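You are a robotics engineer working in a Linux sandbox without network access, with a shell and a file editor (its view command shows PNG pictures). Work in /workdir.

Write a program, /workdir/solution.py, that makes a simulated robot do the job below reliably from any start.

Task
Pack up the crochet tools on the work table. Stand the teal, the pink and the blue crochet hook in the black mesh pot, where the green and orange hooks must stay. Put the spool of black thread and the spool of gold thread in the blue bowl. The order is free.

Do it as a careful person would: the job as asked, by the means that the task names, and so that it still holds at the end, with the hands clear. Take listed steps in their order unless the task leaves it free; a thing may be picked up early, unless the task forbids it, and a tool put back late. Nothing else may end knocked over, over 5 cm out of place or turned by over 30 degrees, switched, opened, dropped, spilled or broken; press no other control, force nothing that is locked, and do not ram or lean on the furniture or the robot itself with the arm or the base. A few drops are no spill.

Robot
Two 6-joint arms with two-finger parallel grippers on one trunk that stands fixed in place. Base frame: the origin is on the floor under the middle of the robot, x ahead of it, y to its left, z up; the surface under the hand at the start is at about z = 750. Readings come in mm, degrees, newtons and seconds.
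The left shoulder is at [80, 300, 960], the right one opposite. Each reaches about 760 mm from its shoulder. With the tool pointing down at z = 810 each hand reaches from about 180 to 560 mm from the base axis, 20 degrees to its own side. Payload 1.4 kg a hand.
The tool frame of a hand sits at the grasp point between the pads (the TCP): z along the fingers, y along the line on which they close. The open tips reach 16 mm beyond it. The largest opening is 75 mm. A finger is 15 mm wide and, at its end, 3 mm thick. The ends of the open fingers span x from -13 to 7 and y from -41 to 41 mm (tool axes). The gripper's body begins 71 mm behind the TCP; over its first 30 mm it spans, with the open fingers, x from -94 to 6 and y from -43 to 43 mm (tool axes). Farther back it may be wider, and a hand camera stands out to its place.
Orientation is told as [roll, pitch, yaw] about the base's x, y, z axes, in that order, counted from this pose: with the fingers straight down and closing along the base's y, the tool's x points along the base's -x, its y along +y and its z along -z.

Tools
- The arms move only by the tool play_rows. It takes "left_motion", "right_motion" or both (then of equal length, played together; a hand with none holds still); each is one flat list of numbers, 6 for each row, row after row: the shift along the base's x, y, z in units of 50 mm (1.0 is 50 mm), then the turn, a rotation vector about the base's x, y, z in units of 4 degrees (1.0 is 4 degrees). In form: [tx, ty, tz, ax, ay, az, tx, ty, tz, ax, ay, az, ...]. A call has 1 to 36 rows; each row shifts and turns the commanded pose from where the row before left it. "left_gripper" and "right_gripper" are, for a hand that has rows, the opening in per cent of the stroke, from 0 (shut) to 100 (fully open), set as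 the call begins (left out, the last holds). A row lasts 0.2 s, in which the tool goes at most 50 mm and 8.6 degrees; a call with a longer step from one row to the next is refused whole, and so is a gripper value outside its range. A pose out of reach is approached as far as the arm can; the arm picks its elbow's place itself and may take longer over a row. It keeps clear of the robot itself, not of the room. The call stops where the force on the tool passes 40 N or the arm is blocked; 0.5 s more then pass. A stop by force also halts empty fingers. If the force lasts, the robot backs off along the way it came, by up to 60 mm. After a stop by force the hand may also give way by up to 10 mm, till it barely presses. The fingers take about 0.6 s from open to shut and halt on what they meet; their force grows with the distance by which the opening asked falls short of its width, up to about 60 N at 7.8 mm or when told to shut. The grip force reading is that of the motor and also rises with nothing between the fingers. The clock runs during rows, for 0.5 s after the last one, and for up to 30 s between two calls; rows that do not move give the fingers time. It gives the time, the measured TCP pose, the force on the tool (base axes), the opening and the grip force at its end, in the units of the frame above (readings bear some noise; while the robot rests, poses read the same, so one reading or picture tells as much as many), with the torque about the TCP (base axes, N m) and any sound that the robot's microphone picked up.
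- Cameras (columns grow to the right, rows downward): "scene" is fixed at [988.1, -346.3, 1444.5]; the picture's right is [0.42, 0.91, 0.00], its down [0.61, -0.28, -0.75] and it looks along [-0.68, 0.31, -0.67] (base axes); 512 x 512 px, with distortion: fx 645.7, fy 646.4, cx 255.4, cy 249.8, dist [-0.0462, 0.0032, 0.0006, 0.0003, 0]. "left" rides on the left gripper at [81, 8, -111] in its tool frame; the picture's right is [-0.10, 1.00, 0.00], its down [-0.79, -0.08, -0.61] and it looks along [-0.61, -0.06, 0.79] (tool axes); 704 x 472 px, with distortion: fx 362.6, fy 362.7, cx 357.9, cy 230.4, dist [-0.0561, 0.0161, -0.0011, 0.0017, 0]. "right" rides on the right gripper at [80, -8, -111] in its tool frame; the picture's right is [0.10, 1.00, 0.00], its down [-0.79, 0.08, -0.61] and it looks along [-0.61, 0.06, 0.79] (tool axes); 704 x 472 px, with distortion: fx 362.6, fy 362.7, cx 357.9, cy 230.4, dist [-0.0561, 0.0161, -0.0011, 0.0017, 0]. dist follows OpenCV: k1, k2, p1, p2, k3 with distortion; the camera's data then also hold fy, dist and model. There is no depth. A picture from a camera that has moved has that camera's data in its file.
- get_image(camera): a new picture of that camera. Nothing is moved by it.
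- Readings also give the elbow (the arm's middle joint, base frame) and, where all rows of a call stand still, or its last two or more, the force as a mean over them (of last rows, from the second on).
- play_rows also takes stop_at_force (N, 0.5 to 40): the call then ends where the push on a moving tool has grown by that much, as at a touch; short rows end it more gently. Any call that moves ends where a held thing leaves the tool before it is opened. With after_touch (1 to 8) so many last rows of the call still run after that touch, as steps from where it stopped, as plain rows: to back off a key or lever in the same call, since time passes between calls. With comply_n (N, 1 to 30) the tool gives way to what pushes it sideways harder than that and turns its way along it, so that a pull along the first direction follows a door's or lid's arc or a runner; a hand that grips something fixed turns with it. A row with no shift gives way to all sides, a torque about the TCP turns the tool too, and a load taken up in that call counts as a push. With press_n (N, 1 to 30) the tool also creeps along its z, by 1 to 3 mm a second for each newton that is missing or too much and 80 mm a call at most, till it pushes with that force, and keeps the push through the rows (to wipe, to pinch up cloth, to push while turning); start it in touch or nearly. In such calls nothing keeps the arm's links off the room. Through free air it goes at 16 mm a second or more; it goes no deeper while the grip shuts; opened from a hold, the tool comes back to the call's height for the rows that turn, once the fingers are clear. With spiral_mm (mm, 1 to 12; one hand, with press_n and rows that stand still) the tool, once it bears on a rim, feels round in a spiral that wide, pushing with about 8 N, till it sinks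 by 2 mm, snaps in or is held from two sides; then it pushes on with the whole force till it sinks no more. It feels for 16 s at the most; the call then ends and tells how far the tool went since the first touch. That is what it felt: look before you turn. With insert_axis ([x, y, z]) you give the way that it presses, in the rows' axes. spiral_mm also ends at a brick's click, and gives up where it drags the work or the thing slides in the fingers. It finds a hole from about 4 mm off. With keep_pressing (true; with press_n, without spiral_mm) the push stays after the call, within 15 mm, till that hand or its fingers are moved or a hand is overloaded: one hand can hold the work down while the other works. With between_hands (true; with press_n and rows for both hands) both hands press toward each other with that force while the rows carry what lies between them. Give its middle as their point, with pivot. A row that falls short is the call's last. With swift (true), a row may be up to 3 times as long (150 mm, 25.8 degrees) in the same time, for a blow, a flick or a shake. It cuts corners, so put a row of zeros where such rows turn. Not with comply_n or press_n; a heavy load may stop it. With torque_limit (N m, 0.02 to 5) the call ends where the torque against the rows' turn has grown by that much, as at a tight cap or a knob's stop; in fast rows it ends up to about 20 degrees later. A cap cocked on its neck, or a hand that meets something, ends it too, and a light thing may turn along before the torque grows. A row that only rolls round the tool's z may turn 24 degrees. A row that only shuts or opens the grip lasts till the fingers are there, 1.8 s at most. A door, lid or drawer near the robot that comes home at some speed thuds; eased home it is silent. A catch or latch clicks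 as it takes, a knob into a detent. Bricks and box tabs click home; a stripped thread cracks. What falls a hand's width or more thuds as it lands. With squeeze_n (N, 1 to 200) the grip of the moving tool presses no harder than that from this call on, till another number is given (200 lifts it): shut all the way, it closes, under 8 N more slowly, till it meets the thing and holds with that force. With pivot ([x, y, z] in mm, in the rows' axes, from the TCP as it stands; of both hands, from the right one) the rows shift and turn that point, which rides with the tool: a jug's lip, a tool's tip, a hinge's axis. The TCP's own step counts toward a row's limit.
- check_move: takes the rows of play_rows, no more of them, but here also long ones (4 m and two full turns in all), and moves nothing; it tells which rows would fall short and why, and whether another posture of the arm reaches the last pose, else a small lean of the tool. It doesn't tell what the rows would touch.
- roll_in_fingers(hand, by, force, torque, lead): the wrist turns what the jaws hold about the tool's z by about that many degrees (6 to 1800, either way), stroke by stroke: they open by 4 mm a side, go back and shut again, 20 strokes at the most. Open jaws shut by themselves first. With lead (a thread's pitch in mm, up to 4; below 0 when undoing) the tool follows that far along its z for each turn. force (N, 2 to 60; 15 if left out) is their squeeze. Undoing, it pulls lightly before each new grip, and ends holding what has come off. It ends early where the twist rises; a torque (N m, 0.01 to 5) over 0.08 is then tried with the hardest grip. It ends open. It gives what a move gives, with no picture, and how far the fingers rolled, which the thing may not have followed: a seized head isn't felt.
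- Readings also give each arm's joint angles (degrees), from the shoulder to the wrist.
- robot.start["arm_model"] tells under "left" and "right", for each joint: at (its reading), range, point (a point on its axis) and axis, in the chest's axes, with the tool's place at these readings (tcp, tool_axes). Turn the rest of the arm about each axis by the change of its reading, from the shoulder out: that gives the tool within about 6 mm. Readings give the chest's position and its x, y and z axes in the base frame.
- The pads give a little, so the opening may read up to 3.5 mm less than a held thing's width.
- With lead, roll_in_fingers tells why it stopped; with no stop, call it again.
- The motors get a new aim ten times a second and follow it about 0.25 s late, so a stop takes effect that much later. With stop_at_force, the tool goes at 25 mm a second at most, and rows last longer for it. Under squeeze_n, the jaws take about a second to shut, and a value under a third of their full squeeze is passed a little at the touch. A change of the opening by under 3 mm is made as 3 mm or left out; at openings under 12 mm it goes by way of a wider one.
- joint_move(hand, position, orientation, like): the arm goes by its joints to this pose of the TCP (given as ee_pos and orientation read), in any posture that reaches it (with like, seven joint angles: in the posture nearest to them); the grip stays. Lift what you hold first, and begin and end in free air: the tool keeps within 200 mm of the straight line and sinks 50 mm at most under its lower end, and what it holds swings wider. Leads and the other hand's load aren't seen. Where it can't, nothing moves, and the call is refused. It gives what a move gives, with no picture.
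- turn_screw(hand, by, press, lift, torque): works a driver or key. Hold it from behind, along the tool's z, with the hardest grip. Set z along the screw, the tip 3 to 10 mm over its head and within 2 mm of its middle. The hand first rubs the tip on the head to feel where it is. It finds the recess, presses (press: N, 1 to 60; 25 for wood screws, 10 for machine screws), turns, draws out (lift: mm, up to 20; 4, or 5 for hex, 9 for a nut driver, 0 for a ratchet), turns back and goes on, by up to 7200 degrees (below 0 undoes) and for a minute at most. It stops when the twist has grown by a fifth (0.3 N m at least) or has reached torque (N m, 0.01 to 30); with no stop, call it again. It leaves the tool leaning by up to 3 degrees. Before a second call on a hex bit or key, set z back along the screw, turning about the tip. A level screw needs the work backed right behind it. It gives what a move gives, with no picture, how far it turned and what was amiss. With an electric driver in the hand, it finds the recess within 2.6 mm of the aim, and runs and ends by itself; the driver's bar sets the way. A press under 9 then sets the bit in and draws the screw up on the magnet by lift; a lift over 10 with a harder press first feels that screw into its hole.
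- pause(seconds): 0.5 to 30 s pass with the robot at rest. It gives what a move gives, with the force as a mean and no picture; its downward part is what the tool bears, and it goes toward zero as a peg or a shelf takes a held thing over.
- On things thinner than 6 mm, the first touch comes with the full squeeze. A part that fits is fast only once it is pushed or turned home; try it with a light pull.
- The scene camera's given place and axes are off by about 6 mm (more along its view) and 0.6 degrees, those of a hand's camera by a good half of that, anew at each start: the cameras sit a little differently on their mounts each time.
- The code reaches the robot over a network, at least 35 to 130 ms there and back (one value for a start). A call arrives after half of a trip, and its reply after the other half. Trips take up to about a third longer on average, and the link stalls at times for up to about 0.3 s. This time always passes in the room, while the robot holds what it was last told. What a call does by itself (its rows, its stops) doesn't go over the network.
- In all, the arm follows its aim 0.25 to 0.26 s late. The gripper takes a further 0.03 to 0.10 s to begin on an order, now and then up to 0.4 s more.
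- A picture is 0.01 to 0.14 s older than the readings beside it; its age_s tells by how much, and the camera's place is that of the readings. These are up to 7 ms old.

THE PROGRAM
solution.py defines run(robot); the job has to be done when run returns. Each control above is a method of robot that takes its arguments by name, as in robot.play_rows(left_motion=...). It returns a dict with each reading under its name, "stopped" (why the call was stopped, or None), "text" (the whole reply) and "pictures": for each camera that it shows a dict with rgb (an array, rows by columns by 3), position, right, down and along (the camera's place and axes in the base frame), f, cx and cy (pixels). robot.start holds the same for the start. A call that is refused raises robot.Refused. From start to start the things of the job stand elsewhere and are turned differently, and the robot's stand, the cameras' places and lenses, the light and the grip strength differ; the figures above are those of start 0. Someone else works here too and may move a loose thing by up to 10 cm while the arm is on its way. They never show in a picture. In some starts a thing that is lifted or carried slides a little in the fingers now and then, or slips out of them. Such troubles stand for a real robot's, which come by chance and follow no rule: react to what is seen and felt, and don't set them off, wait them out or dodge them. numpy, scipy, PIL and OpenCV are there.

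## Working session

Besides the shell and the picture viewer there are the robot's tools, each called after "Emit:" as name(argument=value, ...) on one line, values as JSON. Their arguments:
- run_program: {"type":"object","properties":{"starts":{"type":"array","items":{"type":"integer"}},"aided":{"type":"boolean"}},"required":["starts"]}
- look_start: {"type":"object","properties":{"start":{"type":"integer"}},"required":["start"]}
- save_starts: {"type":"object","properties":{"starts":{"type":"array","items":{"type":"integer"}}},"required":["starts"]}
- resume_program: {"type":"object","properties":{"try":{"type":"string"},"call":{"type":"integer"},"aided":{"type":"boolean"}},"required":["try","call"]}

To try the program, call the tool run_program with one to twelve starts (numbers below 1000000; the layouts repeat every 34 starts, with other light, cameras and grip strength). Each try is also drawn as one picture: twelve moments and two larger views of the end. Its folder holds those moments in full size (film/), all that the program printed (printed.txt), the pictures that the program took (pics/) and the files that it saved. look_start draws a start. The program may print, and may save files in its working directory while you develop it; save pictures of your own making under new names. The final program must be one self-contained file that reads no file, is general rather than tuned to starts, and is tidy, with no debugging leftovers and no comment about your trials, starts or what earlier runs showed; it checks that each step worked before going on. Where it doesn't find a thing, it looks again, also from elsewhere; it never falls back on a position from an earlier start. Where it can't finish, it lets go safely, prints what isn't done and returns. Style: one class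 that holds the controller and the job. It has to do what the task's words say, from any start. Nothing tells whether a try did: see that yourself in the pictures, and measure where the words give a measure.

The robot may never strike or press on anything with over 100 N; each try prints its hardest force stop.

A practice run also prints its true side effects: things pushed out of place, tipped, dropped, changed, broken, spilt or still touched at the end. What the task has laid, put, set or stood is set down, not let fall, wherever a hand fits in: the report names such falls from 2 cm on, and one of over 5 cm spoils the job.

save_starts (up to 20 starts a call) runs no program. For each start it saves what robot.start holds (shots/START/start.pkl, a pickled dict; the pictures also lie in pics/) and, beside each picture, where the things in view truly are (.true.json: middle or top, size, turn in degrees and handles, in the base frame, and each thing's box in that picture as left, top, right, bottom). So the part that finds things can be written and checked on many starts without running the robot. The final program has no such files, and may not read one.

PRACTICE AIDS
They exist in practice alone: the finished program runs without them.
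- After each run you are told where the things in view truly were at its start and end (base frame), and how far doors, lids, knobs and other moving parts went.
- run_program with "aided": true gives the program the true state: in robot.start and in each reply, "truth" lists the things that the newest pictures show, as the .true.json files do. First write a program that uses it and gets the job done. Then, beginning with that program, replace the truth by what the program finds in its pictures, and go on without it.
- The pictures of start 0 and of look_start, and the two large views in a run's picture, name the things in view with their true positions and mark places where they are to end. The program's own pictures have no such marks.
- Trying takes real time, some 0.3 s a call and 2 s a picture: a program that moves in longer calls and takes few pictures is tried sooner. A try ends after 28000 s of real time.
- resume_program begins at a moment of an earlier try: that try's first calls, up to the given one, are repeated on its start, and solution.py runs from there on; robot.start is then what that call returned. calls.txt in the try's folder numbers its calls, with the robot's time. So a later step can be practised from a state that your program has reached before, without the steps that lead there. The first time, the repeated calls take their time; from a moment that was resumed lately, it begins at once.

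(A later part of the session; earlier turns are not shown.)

```bash
cd /workdir && ls && wc -l src/* && cat dev/build.sh && cat src/k_ctl.py
```

```text
cache
dev
pics
runs
shots
solution.py
src
src_v1
src_v2
src_v3
start0
   17 src/a_head.py
  128 src/b_kin.py
  223 src/c_cam.py
  377 src/d_see.py
  133 src/e_room.py
  268 src/k_ctl.py
  234 src/l_plan.py
  442 src/m_job.py
 1822 total
cd /workdir && cat src/*.py dev/rec.py dev/trace.py > solution.py && python -c "import ast;ast.parse(open('solution.py').read())" && wc -l solution.py
# ---------------------------------------------------------------- the controller and the job

# Viewpoints of the left hand (TCP, heading, pitch, bank); the right hand takes their mirror images.
SURVEY = [((430, 290, 960), -75, 0, 5), ((560, 215, 975), -85, 12, 28), ((540, 120, 985), -35, 31, 0),
          ((430, 150, 985), -25, 9, 0), ((370, -50, 960), -20, 20, -5), ((400, 60, 950), 10, 0, -15), ((490, 110, 965), 70, 5, -15)]
SURVEY_SHIFTS = [(0, 0, 0), (-25, 20, 10), (-20, -20, -15)]
PARK = ((330, 340, 985), 0, 5, 0)

SPOOLS, LOOSE_HOOKS, POT_HOOKS = ("black", "gold"), ("teal", "pink", "blue"), ("green", "orange")

# Styles of grip on a hook (side and lean, see hook_grips) with their penalties, and the stubs left beyond the fingers.
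HOOK_STYLES = {(1, -20): 1.0, (1, 0): 0.0, (1, 12): 0.0, (1, 24): 0.5, (-1, 0): 0.0, (-1, 15): 0.3, (-1, 23): 0.6, (-1, 30): 1.0, (-1, 38): 2.5}
END_STUBS, MIDDLE_STUBS = (15, 20, 11), (70, 50, 30, 15)

# Where between the pads (x and z of the tool) a standing spool's top or a lying spool's middle may be pinched.
UPRIGHT_PINCHES = [(-9, -8), (-12, 0), (-12, 3), (-7, 2), (-10, 6), (-5, 5), *((x, z) for x in (-9, -5, -1) for z in (9, 11.5, 13.5))]
LYING_PINCHES = [(-2, 8), (0, 11)]

SQUEEZE = {"hook": 25, "spool": 12}
MOST_TRIES, MOST_SURVEYS = 10, 22


class Setback(Exception):
    """A step did not work out; the job looks again and goes on from what it then sees."""


def kind(name):
    return "hook" if is_hook(name) else "spool"


def cheapest(plans, complaint):
    if not any(plans):
        raise Setback(complaint)
    return min(filter(None, plans), key=lambda plan: plan.cost)


class Packer:
    def __init__(self, robot):
        self.robot = robot
        self.reading = robot.start
        self.calibration = {hand: ARM_MEAN.copy() for hand in SIDE}
        self.seat = {hand: nominal_seat(hand)[0] for hand in SIDE}
        self.command = {hand: self.read_pose(hand) for hand in SIDE}
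        self.lead = {hand: np.zeros(6) for hand in SIDE}
        self.drift = {hand: np.zeros(6) for hand in SIDE}
        self.goal = {hand: self.joints(hand) for hand in SIDE}
        self.way_out = dict.fromkeys(SIDE)
        self.opening = {hand: STROKE for hand in SIDE}
        self.scene_pose = self.cloth = self.first_views = None
        self.heights = self.table = self.field = self.bowl = self.pot = None
        self.own_view = {}
        self.things, self.missed = {}, {}
        self.tries = dict.fromkeys(SPOOLS + LOOSE_HOOKS, 0)
        self.load = None
        self.chance = np.random.default_rng(0)

    # ------------------------------------------------------------ readings

    def read_pose(self, hand):
        axes = Rotation.from_euler("xyz", self.reading[hand + "_orientation"], degrees=True).as_matrix()
        return np.array(self.reading[hand + "_ee_pos"], float), axes @ FINGERS_DOWN

    def joints(self, hand):
        q = inverse(hand, *self.read_pose(hand))
        coarse = np.delete(self.reading[hand + "_joint angles"], 2)
        return (q if np.abs(q - coarse).max() < 0.3 else coarse) - UNREAD * self.drift[hand]

    def pose(self, hand):
        """Where the tool truly is."""
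        return true_pose(hand, self.joints(hand), self.calibration[hand])

    def width(self, hand):
        return self.reading[hand + "_gripper_width"]

    def solve(self, hand, p, axes):
        return motor_angles(hand, p, axes, self.calibration[hand])

    def skeleton(self, hand, q):
        return true_chain(hand, q, self.calibration[hand])

    # ------------------------------------------------------------ motion

    def play(self, hand, path, **options):
        """Command motor poses one row after another."""
        for first in range(0, len(path), 36):
            rows = []
            for p, axes in path[first:first + 36]:
                last_p, last_axes = self.command[hand]
                rows += [*((p - last_p) / 50), *(to_rotvec(axes @ last_axes.T) / 4)]
                self.command[hand] = p, axes
            try:
                self.reading = self.robot.play_rows(**{hand + "_motion": [float(v) for v in rows]}, **options)
                trouble = self.reading["stopped"] or "out of reach" in self.reading["text"] and "out of reach"
            except self.robot.Refused as refusal:
                trouble = refusal
            if trouble:
                self.command[hand], self.goal[hand], self.lead[hand] = self.read_pose(hand), self.joints(hand), np.zeros(6)
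                raise Setback(f"the {hand} arm's move was cut short ({trouble})")

    def resynchronise(self, hand):
        """Rows are relative, so after a stop the commanded pose is set outright once, in free air."""
        p, axes = forward(hand, self.goal[hand])
        angles = Rotation.from_matrix(axes @ FINGERS_DOWN).as_euler("xyz", degrees=True)
        try:
            self.reading = self.robot.joint_move(hand=hand, position=p.tolist(), orientation=angles.tolist(),
                                                 like=list(self.reading[hand + "_joint angles"]))
        except self.robot.Refused:
            return
        self.command[hand] = p, axes

    def follow(self, hand, angles, speed=35.0, rest=1):
        """Run through closely spaced joint angles at up to speed mm a row, easing in and out.

        Against friction, each motor is told a little more than its angle in the direction in which it
        drifts, and the lead that settle() has found on top of that.
        """
        self.goal[hand], told = angles[-1], [inverse(hand, *self.command[hand])]
        for before, after in zip(angles, angles[1:]):
            self.drift[hand] = np.clip(self.drift[hand] + 2 * (after - before), -FRICTION, FRICTION)
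            told.append(after + self.drift[hand] + self.lead[hand])
        angles = np.vstack([told[0], within_limits(np.array(told[1:]))])
        p, axes = forward(hand, angles)
        steps = np.max([np.linalg.norm(np.diff(p, axis=0), axis=1) / speed,
                        np.linalg.norm(to_rotvec(axes[1:] @ axes[:-1].transpose(0, 2, 1)), axis=1) / 7.5,
                        np.abs(np.diff(angles[:, 2])) / np.clip((angles[1:, 2] - STRAIGHT_ELBOW) / 7, 1, 8)], 0)
        clock = np.concatenate([[0], np.cumsum(steps + 1e-6)])
        count = int(np.ceil(clock[-1])) + 2
        pace = np.minimum(np.minimum(np.arange(1, count + 1), np.arange(count, 0, -1)), 3.0)
        times = np.cumsum(pace) / pace.sum() * clock[-1]
        path = list(zip(*forward(hand, np.column_stack([np.interp(times, clock, q) for q in angles.T]))))
        self.play(hand, path + path[-1:] * rest)

    def goal_pose(self, hand):
        return true_pose(hand, self.goal[hand], self.calibration[hand])

    def glide(self, hand, p, axes, speed=12.0):
        """Move the tool in a straight line."""
        start, start_axes = self.goal_pose(hand)
        t = np.linspace(0, 1, 25)[:, None]
        line = start + t * (p - start)
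        angles = within_limits(self.solve(hand, line, from_rotvec(t * to_rotvec(axes @ start_axes.T)) @ start_axes))
        if np.linalg.norm(true_pose(hand, angles, self.calibration[hand])[0] - line, axis=1).max() > 8:
            raise Setback(f"a straight move is beyond the {hand} arm's reach")
        self.way_out[hand] = self.way_out[hand] or (start, start_axes)
        self.follow(hand, angles, speed)

    def rebase(self, hand):
        """Book what the joints fall short of their goal as a lead, so that the next move makes up for it."""
        lead = np.clip(self.lead[hand] + 0.85 * (self.goal[hand] - self.joints(hand)), -3, 3)
        self.goal[hand], self.lead[hand] = self.goal[hand] + self.lead[hand] - lead, lead

    def settle(self, hand, tolerance=2.0, tries=3):
        """Lead the joints on till the tool rests at its goal."""
        goal = self.goal[hand]
        for _ in range(tries):
            if np.linalg.norm(self.pose(hand)[0] - self.goal_pose(hand)[0]) < tolerance:
                break
            self.rebase(hand)
            self.follow(hand, np.array([self.goal[hand], goal]), rest=0)

    def descend(self, hand, p, axes, way, rises):
        """Come down on a line through p in stages, each making up for the error of the one before."""
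        for rise in rises:
            self.rebase(hand)
            self.glide(hand, p + rise * way, axes, 12.0 if rise > 15 else 6.0)

    def travel(self, hand, goal, **options):
        """Move by the joints along the arch that keeps clearest of everything."""
        start = self.goal[hand]
        if np.abs(goal - start).max() < 0.5:
            return
        t = np.linspace(0, 1, 45)[:, None]
        swing, lift, bend, delay = combinations((0, -20, 20), (0, 5, 10, 18, 30), (0, 20, -20), (0, 0.17))
        detours = np.column_stack([swing, -lift - bend / 2, bend, -bend / 2, 0 * lift, 0 * lift])
        paths = (start + ramp(t, delay[:, None, None], 1 - delay[:, None, None]) * (goal - start)
                 + ramp(np.minimum(t, 1 - t), 0, 0.25) * detours[:, None])
        paths = within_limits(paths)
        efforts = np.abs(detours).sum(1) / 100 + delay / 10
        best = None
        for i in np.argsort(efforts):
            if best and best.cost < efforts[i]:
                break
            room = self.clearance(hand, paths[i], self.width(hand), self.load)
            wanted = np.minimum(np.minimum(room[0] + 120 * t[:, 0], room[-1] + 120 * (1 - t[:, 0])), 35)
            cost = efforts[i] + np.maximum(wanted - room, 0).max() / 8
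            if not best or cost < best.cost:
                best = Record(cost=cost, path=paths[i], safe=room.min() > min(room[0] - 3, room[-1] - 3, 6))
        if not best.safe:
            raise Setback(f"no clear way for the {hand} arm")
        self.lead[hand], self.way_out[hand] = np.zeros(6), None
        self.follow(hand, best.path, **options)

    def visit(self, hand, place):
        """Go to a viewpoint, given for the left hand."""
        (x, y, z), heading, pitch, bank = place
        axes = attitude(heading * SIDE[hand], pitch, bank * SIDE[hand])
        self.travel(hand, self.solve(hand, np.array([x, y * SIDE[hand], z], float), axes), rest=2)

    def park(self):
        for hand in SIDE:
            self.visit(hand, PARK)

    def holds(self, hand):
        return bool(self.load) and self.load.hand == hand

    def set_opening(self, hand, opening, rows=4, **options):
        if opening != self.opening[hand]:
            self.opening[hand] = opening
            self.play(hand, [self.command[hand]] * rows, **{hand + "_gripper": float(100 * opening / STROKE)}, **options)

    # ------------------------------------------------------------ pictures and calibration

    def photograph(self, name):
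        view = make_view(name, self.robot.get_image(camera=name)["pictures"][name])
        view.arms = {hand: (self.joints(hand), self.width(hand)) for hand in SIDE}
        if name in SIDE:
            view.q = self.joints(name)
            view.place, view.axes = camera_pose(name, view.q, self.seat[name], self.calibration[name])
        elif self.scene_pose:
            view.place, view.axes = self.scene_pose
        self.prepare(view, 4 if self.scene_pose else 14)
        return view

    def prepare(self, view, margin):
        view.hidden = robot_mask(view, {hand: (*self.skeleton(hand, q), w) for hand, (q, w) in view.arms.items()}, margin)
        develop(view)

    def survey(self, shift):
        """Pictures of the whole table from the scene camera and from all viewpoints of both hands."""
        self.park()
        views = [self.photograph("scene")]
        for hand in SIDE:
            if not self.holds(hand):
                self.set_opening(hand, STROKE)
            for p, *angles in SURVEY:
                self.visit(hand, (np.add(p, shift), *angles))
                views.append(self.photograph(hand))
                if self.cloth:
                    register(views[-1], self.cloth, (12, 5), (4, 1.5))
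            self.visit(hand, PARK)
        return views

    def calibrate(self, views):
        scene, waiting = views[0], views[1:]
        stated = scene.place, scene.axes
        for hand in SIDE:
            self.seat[hand] = seat_from_fingers(hand, [view for view in waiting if view.name == hand])
        placed, textures = [scene], [cloth_texture(scene)]
        for _ in range(3):
            for view in list(waiting):
                if register(view, blend_textures(textures), (40, 12, 5), (15, 5)):
                    waiting = [other for other in waiting if other is not view]
                    placed.append(view)
                    textures.append(cloth_texture(view))
        for _ in range(2):
            self.calibration = adjust(placed, self.seat, self.calibration, stated)
            for view in waiting:
                view.place, view.axes = camera_pose(view.name, view.q, self.seat[view.name], self.calibration[view.name])
            for view in views:
                self.prepare(view, 4)
        self.scene_pose, self.cloth = (scene.place, scene.axes), blend_textures([cloth_texture(view) for view in placed])
        for hand in SIDE:
            view = next(view for view in views if view.name == hand)
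            own = Record(name=hand, rgb=view.rgb, lens=view.lens, dist=view.dist, place=self.seat[hand], axes=nominal_seat(hand)[1])
            own.hidden = robot_mask(own, {hand: (np.zeros((5, 3)), np.eye(3), STROKE)}, 10)
            own.hidden[:14], own.place = 1, np.zeros(3)
            self.own_view[hand] = own
```

```bash
cd /workdir && cat src/m_job.py
```

```text
    # ------------------------------------------------------------ what stands where

    def is_home(self, name, ends):
        """Whether a thing with these ends is in the bowl, or stands in the pot."""
        if not is_hook(name):
            return from_axis(ends.mean(0), self.bowl) < BOWL_RADIUS - 12 and ends[:, 2].mean() < BOWL_RIM + 5
        low, high = ends[np.argsort(ends[:, 2])]
        if high[2] < POT_RIM or low[2] > TABLE + 35:
            return False
        return from_axis(np.array([low, meet_plane(low, high - low, self.pot)]), self.pot).max() < POT_RADIUS + 6

    def is_packed(self, name):
        return name in self.things and self.is_home(name, self.things[name])

    def over_table(self, points):
        within = (np.abs(points - GROUND.mean((0, 1)))[..., :2] < [320, 495]).all(-1)
        return within & (points[..., 2] > TABLE - 2) & (points[..., 2] < TABLE + 160)

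    def around_pot(self, points):
        return (from_axis(points, self.pot) < POT_RADIUS + 25) & self.over_table(points)

    def in_range(self, points):
        return self.over_table(points) & (np.minimum(*(from_axis(points, foot(hand)) for hand in SIDE)) < 830)

    def hook_on_table(self, views, name, inside):
        hook = find_hook(views, name, inside, (UP * (TABLE + HOOK_RADIUS[name]), UP))
        return hook if hook and hook.share > 0.2 and hook.score > 0.45 * hook.share else None

    def vacant(self, points, name):
        """Which points are not taken up by the other spool."""
        others = [segment_distance(points, *self.things[other]) for other in SPOOLS if other != name and other in self.things]
        return np.min([np.full(len(points), np.inf), *others], 0) > 1.4 * SPOOL_RADIUS

    def hook_in_pot(self, views, name):
        """A hook in or on the pot; the mesh dims one that stands in it."""
        hooks = [find_hook(views, name, self.around_pot), find_leaning_hook(views, name, self.pot)]
        standing = best_of([hook for hook in hooks if hook and self.is_home(name, hook.ends)], 0.13)
        return best_of(hooks, 0.25 + (standing.score if standing else 0.15)) or standing

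    def spool_in_bowl(self, views, name):
        def inside(points):
            return (from_axis(points, self.bowl) < 34) & self.vacant(points, name)

        steep = [view for view in views if unit(view.place - self.bowl)[2] > 0.6]
        return steep and best_of([find_spool(steep, name, BOWL_FLOOR, inside, SPOOL_TILTS)], 0.15)

    def spool_on_table(self, views, name):
        def inside(points):
            return self.in_range(points) & (from_axis(points, self.bowl) > BOWL_RADIUS - 10) & self.vacant(points, name)

        standing = best_of([find_spool(views, name, TABLE, inside)], 0.27)
        return standing or self.first_views and best_of([find_spool(views, name, TABLE, inside, SPOOL_TILTS, self.first_views)], 0.17)

    def identify(self, views, name):
        """The best match for a thing anywhere."""
        if not is_hook(name):
            return best_of([self.spool_in_bowl(views, name), self.spool_on_table(views, name)], 0)
        found = self.hook_in_pot(views, name)
        if name in LOOSE_HOOKS:
            found = best_of([found, best_of([self.hook_on_table(views, name, self.in_range)], 0.3)], 0)
            if not best_of([found], 0.55):
                found = best_of([found, best_of([find_hook(views, name, self.in_range)], 0.35)], 0)
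        return found

    def take_stock(self, views):
        """Find the vessels and all things in a survey, and map the clutter; what is packed stays so unless it shows elsewhere."""
        bowl, pot = find_vessel(views, "bowl"), find_vessel(views, "pot")
        if min(bowl.score, pot.score) < 0.25:
            raise Setback("the bowl or the pot is not in sight")
        packed = {name: ends + (pot.centre - self.pot if is_hook(name) else bowl.centre - self.bowl)
                  for name, ends in self.things.items() if self.is_packed(name)}
        self.bowl, self.pot, self.things = bowl.centre, pot.centre, packed
        for name in SPOOLS[::-1] + LOOSE_HOOKS + POT_HOOKS:
            if not self.load or name != self.load.name:
                match = self.identify(views, name)
                if name not in packed or match and match.score > (0.3 if self.is_home(name, match.ends) else 0.5):
                    self.note(name, match)
        self.first_views = self.first_views or views
        shapes = [np.vstack([self.bowl + ring(r, 24) - UP * drop for r, drop in ((58, 0), (54, 25), (36, 46))]),
                  np.vstack([self.pot + ring(43, 24) - UP * drop for drop in (0, 98)])]
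        for name, ends in self.things.items():
            radius = HOOK_RADIUS.get(name, SPOOL_RADIUS) + 3
            shapes.append((ends[:, None] + ring(radius, 12) @ frame(ends[1] - ends[0], [0.01, 0, 1])[:, [1, 2, 0]].T).reshape(-1, 3))
        self.heights, self.table = measure_ground(views, shapes)
        self.heights[(from_axis(GROUND, self.bowl) < BOWL_RADIUS - 5) | (from_axis(GROUND, self.pot) < POT_RADIUS)] = 0
        for name, ends in self.things.items():
            self.heights[(thing_distance(GROUND, name, ends) < 6) & (self.heights < 8)] = 0
        self.field = distance_field(self.heights)

    def look_from(self, hand, points, penalty, coming=()):
        plan = cheapest([self.plan_view(hand, points, penalty, coming)], f"the {hand} camera finds no viewpoint")
        self.travel(hand, self.solve(hand, plan.p, plan.axes), rest=2)
        self.set_opening(hand, STROKE)
        return self.photograph(hand)

    def check_vessel(self, views, name):
        """See that a vessel stands where it is thought to, and align each view that shows it well with it."""
        centre = self.pot if name == "pot" else self.bowl
        fits = [fit_rim([view], name, centre, frame(centre - view.place, [0.01, 0, 1])[:, 1:]) for view in views]
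        if all(fit.score < 0.35 + 0.025 * min(np.linalg.norm(fit.centre - centre), 8) for fit in fits):
            raise Setback(f"the {name} is not where it was")
        for view, fit in zip(views, fits):
            if fit.score > 0.35:
                view.place = view.place + centre - fit.centre

    def inspect_bowl(self, hand):
        """Find the spools in the bowl anew."""
        self.visit(OTHER[hand], PARK)
        view = self.look_from(hand, self.bowl + ring(BOWL_RADIUS, 8), lambda sight: 8 * np.abs(sight[:, 2] + 0.85))
        views = [view, self.photograph("scene")]
        self.check_vessel(views, "bowl")
        names = [name for name in SPOOLS[::-1] if self.is_packed(name) or name not in self.things]
        self.things = {name: ends for name, ends in self.things.items() if name not in names}
        for name in names:
            self.note(name, self.spool_in_bowl(views, name))

    def inspect_pot(self, new=None):
        """Find the hooks in the pot anew; a new one has to show clearly."""
        points = self.pot + np.vstack([ring(POT_RADIUS, 6), ring(60, 6) + 32 * UP, -90 * UP])
        views = [self.look_from("right", points, lambda sight: 10 * (1 + sight[:, 2]))]
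        first = unit(self.pot - views[0].place)
        views.append(self.look_from("left", points, lambda sight: 6 * np.abs(sight @ first - 0.6) + 15 * np.maximum(sight[:, 2] + 0.55, 0)))
        views.append(self.photograph("scene"))
        self.check_vessel(views, "pot")
        for name in HOOK_RADIUS:
            if name == new or name not in self.things or self.is_packed(name):
                self.note(name, best_of([self.hook_in_pot(views, name)], 0.35 if name == new else 0))

    def note(self, name, match):
        self.things.pop(name, None)
        if match:
            self.things[name] = match.ends

    # ------------------------------------------------------------ picking up and letting go

    def hover(self, name, plan):
        hand = plan.hand
        self.travel(hand, self.solve(hand, plan.p + 24 * way_in(plan.axes) + UP * (46 if is_hook(name) else 26), plan.axes))
        self.settle(hand, 3.0, 2)

    def sight_spool(self, view, name):
        """A resting spool's place, corrected by a close view as far as that shows it clearly; None if it is gone."""
        ends = self.things[name]
        view.hidden = view.hidden | behind_clutter(view, self.heights, np.linalg.norm(ends.mean(0) - view.place) - 15)
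        if not seen_at(view, project(view, ends[ends[:, 2].argmax()] + ring(SPOOL_RADIUS, 8) - 8 * UP)).all():
            return Record(ends=ends)
        match = best_of([aim_at_spool(view, name, ends)], 0.13)
        return match and Record(ends=ends + ramp(match.score, 0.25, 0.5) * (match.ends - ends) * [1, 1, 0])

    def sight_hook(self, view, name):
        """A lying hook in one close view; if it has been moved, it has to be near and to show clearly."""
        middle = self.things[name].mean(0)
        hook = self.hook_on_table([view], name, lambda points: from_axis(points, middle) < 190)
        return hook if hook and (from_axis(hook.ends.mean(0), middle) < 15 or hook.score > 0.72 * hook.share) else None

    def look_again(self, view, name):
        """Correct a thing's place from one close view; if that misses it again where a new survey found it, the survey holds."""
        expected = self.things[name]
        if not is_hook(name):
            match = self.sight_spool(view, name)
        elif expected[:, 2].max() > TABLE + 8:
            match = best_of([fit_hook([view], name, expected)], 0.15)
        else:
            match = self.sight_hook(view, name)
        if match:
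            self.things[name] = match.ends
        elif np.linalg.norm(self.missed.get(name, 0) - expected.mean(0)) > 6:
            self.missed[name] = expected.mean(0)
            raise Setback(f"the {name} {kind(name)} is not seen where it was")
        for other in LOOSE_HOOKS:
            if other != name and other in self.things and self.things[other][:, 2].max() < TABLE + 8:
                hook = self.sight_hook(view, other)
                if hook and hook.share > 0.4:
                    self.things[other] = hook.ends

    def approach(self, name, plan, replan):
        """Hover over a thing and look at it; the plan as corrected by that, or None if it has to be made anew."""
        hand, expected = plan.hand, self.things[name]
        self.set_opening(hand, STROKE if is_hook(name) else 60)
        self.hover(name, plan)
        self.look_again(self.photograph(hand), name)
        if np.linalg.norm(self.things[name].mean(0) - expected.mean(0)) > 15:
            return None
        better = replan()
        if better and (np.linalg.norm(better.p - plan.p) > 15 or np.linalg.norm(to_rotvec(better.axes @ plan.axes.T)) > 10):
            self.hover(name, better)
        return better

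    def lower(self, plan, way=UP):
        """Come down on a pose; on the table, till the fingertips rest on the cloth."""
        hand, p, axes = plan.hand, plan.p, plan.axes
        self.descend(hand, p, axes, way, (24, 12) if plan.on_table else (24, 12, 0))
        if plan.on_table:
            self.settle(hand, 2.5, 2)
            for depth in (2, 5, 8, 11):
                before = self.pose(hand)[0][2]
                self.glide(hand, p - depth * UP, axes, 6.0)
                height = self.pose(hand)[0][2]
                if height > before - 1.2 and height < p[2] + 1:
                    break

    def check_grip(self):
        if self.width(self.load.hand) < self.load.least:
            raise Setback(f"the {self.load.name} {kind(self.load.name)} is not between the fingers")

    def grasp(self, name, plan, relay=False):
        """Take a thing and lift it; with relay, it is only to be laid down where it can be taken better."""
        hand = plan.hand
        self.set_opening(hand, plan.opening)
        self.lower(plan, way_in(plan.axes))
        if not is_hook(name):
            self.centre_on_spool(name, plan)
        self.load = Record(hand=hand, name=name, ends=plan.grip, plan=plan, relay=relay, tries=0, least=0.7 if is_hook(name) else 10)
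        del self.things[name]
        self.set_opening(hand, 0, 7, squeeze_n=SQUEEZE[kind(name)])
        self.check_grip()
        self.lead[hand] = np.zeros(6)
        self.glide(hand, plan.p + 70 * UP, plan.axes)
        self.check_grip()

    def release(self, opening, retreat):
        hand, name = self.load.hand, self.load.name
        self.things[name] = carry(*self.pose(hand), self.load.ends)
        self.load = None
        p, axes = self.goal_pose(hand)
        self.way_out[hand] = p + retreat, axes
        self.set_opening(hand, opening, 5)
        self.glide(hand, *self.way_out[hand], 8.0)

    def put_down(self, plan):
        """Set the load down on the table."""
        self.travel(plan.hand, self.solve(plan.hand, plan.p + 70 * UP, plan.axes))
        self.check_grip()
        self.lower(plan)
        self.release(plan.opening, 75 * UP)

    # ------------------------------------------------------------ spools

    def centre_on_spool(self, name, plan):
        """With the open fingers round a spool, take out what is left of the error, and book the rest in the grip."""
        hand, middle, p = plan.hand, self.things[name].mean(0), plan.p
        if plan.upright:
            # Fingers that stop short of a spool's axis squeeze it out; to reach a little past it does no harm.
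            view = self.photograph(hand)
            match, sight = best_of([range_spool(view, middle)], 0.6), frame((middle - view.place) * [1, 1, 0], UP)
            ahead, _, aside = (match.middle - middle) @ sight if match else np.zeros(3)
            p = p + sight @ [np.clip(ahead + 2.5, 0, 8), 0, aside]
        # A hand that has come out a little low stays there: sent back up, the arm creeps past its goal.
        goal = p - UP * np.clip(p[2] - self.pose(hand)[0][2], 0, 5)
        if np.linalg.norm(goal - plan.p) > 1.5:
            self.rebase(hand)
            self.glide(hand, true_pose(hand, within_limits(self.solve(hand, goal, plan.axes)), self.calibration[hand])[0], plan.axes, 6.0)
        self.settle(hand, 2.0)
        plan.grip = plan.grip + (p - self.pose(hand)[0]) @ plan.axes * [1, 0, 1]

    def take_spool(self, name):
        """Take a spool with the hand that suits it best; False if neither can."""
        plans = [plan for hand in SIDE if (plan := self.plan_spool_pick(hand, name))]
        for plan in plans:
            drop = self.plan_spool_drop(plan.hand, name, plan.grip, plan.upright)
            plan.cost += drop.cost / 2 if drop else 30
        plan = min(plans, key=lambda plan: plan.cost, default=None)
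        if plan and (better := self.approach(name, plan, lambda: self.plan_spool_pick(plan.hand, name))):
            self.grasp(name, better)
        return bool(plan)

    def leave_spool(self, drop):
        """Let go of a spool; if its flange has caught on a finger, stand it on the floor and draw the hand off it."""
        hand, name, grip, way = drop.hand, self.load.name, self.load.ends, way_in(drop.axes)
        back = unit(np.cross(UP, drop.axes[:, 1]))
        self.release(36, 38 * way)
        for stroke in (18, 24, 28):
            if aim_at_spool(self.photograph(hand), name, carry(*self.pose(hand), grip)).score < 0.35:
                break
            self.descend(hand, drop.p, drop.axes, way, (12, -4))
            self.glide(hand, drop.p - 4 * way + stroke * back, drop.axes, 4.0)
            self.glide(hand, drop.p + 38 * way + stroke / 2 * back, drop.axes, 8.0)
        self.glide(hand, drop.p + 70 * way, drop.axes)

    def place_spool(self):
        hand, name = self.load.hand, self.load.name
        drop = cheapest([self.plan_spool_drop(hand, name, self.load.ends, self.load.plan.upright)], f"no way into the bowl for the {name} spool")
        self.travel(hand, self.solve(hand, drop.p + 70 * UP, drop.axes))
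        self.check_grip()
        self.check_vessel([self.photograph(hand), self.photograph("scene")], "bowl")
        self.lower(drop)
        self.check_grip()
        self.leave_spool(drop)
        self.inspect_bowl(hand)
        if not self.is_packed(name):
            raise Setback(f"the {name} spool is not seen in the bowl")

    # ------------------------------------------------------------ hooks

    def take_hook(self, name):
        """Take a hook by its end with the right hand, or else so as to lay it where that can be done; False if neither."""
        styles = self.insertion_styles(name)
        if not styles:
            return False
        plan, relay = self.plan_hook_pick("right", name, styles, END_STUBS), False
        if not plan or plan.cost > min(styles.values()) + 7:
            other = self.plan_relay(name, self.free_spots(name, styles))
            if other and (not plan or other.cost + 3 < plan.cost):
                plan, relay = other, True
        if plan and (better := self.approach(name, plan, lambda: self.plan_hook_pick(
                plan.hand, name, {tuple(plan.style[:2]): 0}, MIDDLE_STUBS if relay else END_STUBS, askew=relay))):
            self.grasp(name, better, relay)
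        return bool(plan)

    def measure_grip(self, view):
        """Find how the hook sits between the fingers; gives how far its tip is from where it was thought to be."""
        name, (p, axes) = self.load.name, self.pose("right")
        views = [view, self.photograph("scene")]
        self.check_vessel(views, "pot")
        hook = find_hook(views, name, lambda points: np.linalg.norm(points - p, axis=-1) < 160, (p, axes[:, 1]), 2.5)
        if not hook or hook.share < 0.3 or hook.score < 0.25 * hook.share:
            raise Setback(f"the {name} hook is not seen in the hand")
        grip = (hook.ends - p) @ axes
        before, self.load.ends = self.load.ends, grip[np.argsort(np.linalg.norm(grip, axis=1))]
        return self.load.ends[1] - before[1]

    def stand_hook(self):
        """Hold the hook over the pot, measure with the left camera how it sits in the fingers, and lower it."""
        name = self.load.name
        for _ in range(4):
            plan = self.plan_insertion(name, self.load.ends)
            if not plan:
                self.load.relay = True
                return
            self.travel("right", self.solve("right", plan.p + 135 * plan.up, plan.axes))
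            self.settle("right", 2.0)
            self.check_grip()
            p, axes = self.pose("right")
            ends, normal = carry(p, axes, self.load.ends), axes[:, 1]
            points = np.vstack([np.linspace(ends[0] * 0.7 + ends[1] * 0.3, ends[1] - 15 * plan.up, 6), self.pot + ring(POT_RADIUS, 4)])
            coming = [self.solve("right", plan.p + offset, plan.axes) for offset in (65 * plan.up, 0, plan.retreat)]
            error = self.measure_grip(self.look_from(
                "left", points, lambda sight: 8 * (1 - np.abs(sight @ normal)) ** 2 + 10 * np.maximum(sight[:, 2] + 0.45, 0), coming))
            if np.linalg.norm(error) > 8:
                continue
            p = plan.p - axes @ error
            self.descend("right", p, plan.axes, plan.up, (120, 108))
            self.settle("right", 2.0, 2)
            self.descend("right", p, plan.axes, plan.up, (75,))
            error = self.measure_grip(self.photograph("left"))
            if np.linalg.norm(np.cross(axes @ error, plan.up)) < 8:
                break
            self.glide("right", p + 145 * plan.up, plan.axes)
        else:
            raise Setback(f"the {name} hook keeps moving in the fingers")
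        self.descend("right", p, plan.axes, plan.up, (40, 14, 0))
        self.check_grip()
        self.release(24, plan.retreat)
        self.inspect_pot(name)
        if not self.is_packed(name):
            raise Setback(f"the {name} hook is not seen standing in the pot")

    # ------------------------------------------------------------ the job

    def deliver(self):
        """Bring the load to where it belongs; for a new grip or after several failures, back to the table."""
        load = self.load
        load.tries += 1
        self.check_grip()
        if load.tries <= 3 and not load.relay:
            (self.stand_hook if is_hook(load.name) else self.place_spool)()
        elif is_hook(load.name):
            spots = self.free_spots(load.name, self.insertion_styles(load.name))
            self.put_down(self.plan_lay(load.hand, load.name, load.ends, load.plan.down, spots) or load.plan)
        else:
            self.put_down(load.plan)

    def pending(self):
        return [name for name in self.tries if not self.is_packed(name) and self.tries[name] < MOST_TRIES]

    def pack(self):
        """Pack all that is in sight and within reach, then check the bowl and the pot."""
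        postponed = set()
        if not self.load and any(name not in self.things for name in HOOK_RADIUS):
            self.inspect_pot()
        while True:
            while self.load:
                self.deliver()
                self.visit("left", PARK)
            self.park()
            names = [name for name in self.pending() if name in self.things and name not in postponed]
            if not names:
                break
            name = min(names, key=lambda name: self.tries[name] // 2)
            self.tries[name] += 1
            if not (self.take_hook if is_hook(name) else self.take_spool)(name):
                postponed.add(name)
        if not postponed:
            self.inspect_bowl("right")
            self.inspect_pot()
        for name in self.pending():
            self.tries[name] += 2
        if self.pending():
            raise Setback("not yet in its place: " + ", ".join(f"the {name} {kind(name)}" for name in self.pending()))

    def recover(self):
        """Bring both hands clear by the way they came, keeping hold of what is still held."""
        if self.load:
            hand = self.load.hand
            self.play(hand, [self.command[hand]] * 5)
            if self.width(hand) < self.load.least:
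                opening, self.load = self.load.plan.opening, None
                self.set_opening(hand, opening)
        for hand in SIDE:
            if self.way_out[hand]:
                self.lead[hand] = np.zeros(6)
                self.glide(hand, *self.way_out[hand])
            self.visit(hand, PARK)
            self.resynchronise(hand)

    def work(self):
        """Survey and pack till all is done; after a setback, start over from what a new survey shows."""
        for attempt in range(MOST_SURVEYS):
            try:
                if attempt:
                    self.recover()
                views = self.survey(SURVEY_SHIFTS[attempt % len(SURVEY_SHIFTS)])
                if not self.own_view:
                    self.calibrate(views)
                self.take_stock(views)
                self.pack()
                break
            except (Setback, ValueError) as setback:
                print(f"Looking again, because {setback}.")
        self.finish()

    def finish(self):
        try:
            if self.load:
                self.recover()
            if self.load:
                self.put_down(self.load.plan)
            self.park()
        except Setback as setback:
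            print(f"The hands could not be brought clear: {setback}.")
        left = [f"the {name} {kind(name)}" for name in SPOOLS + LOOSE_HOOKS + POT_HOOKS if not self.is_packed(name)]
        print(f"Not done, or not seen in its place: {', '.join(left)}." if left else "All is packed.")
```

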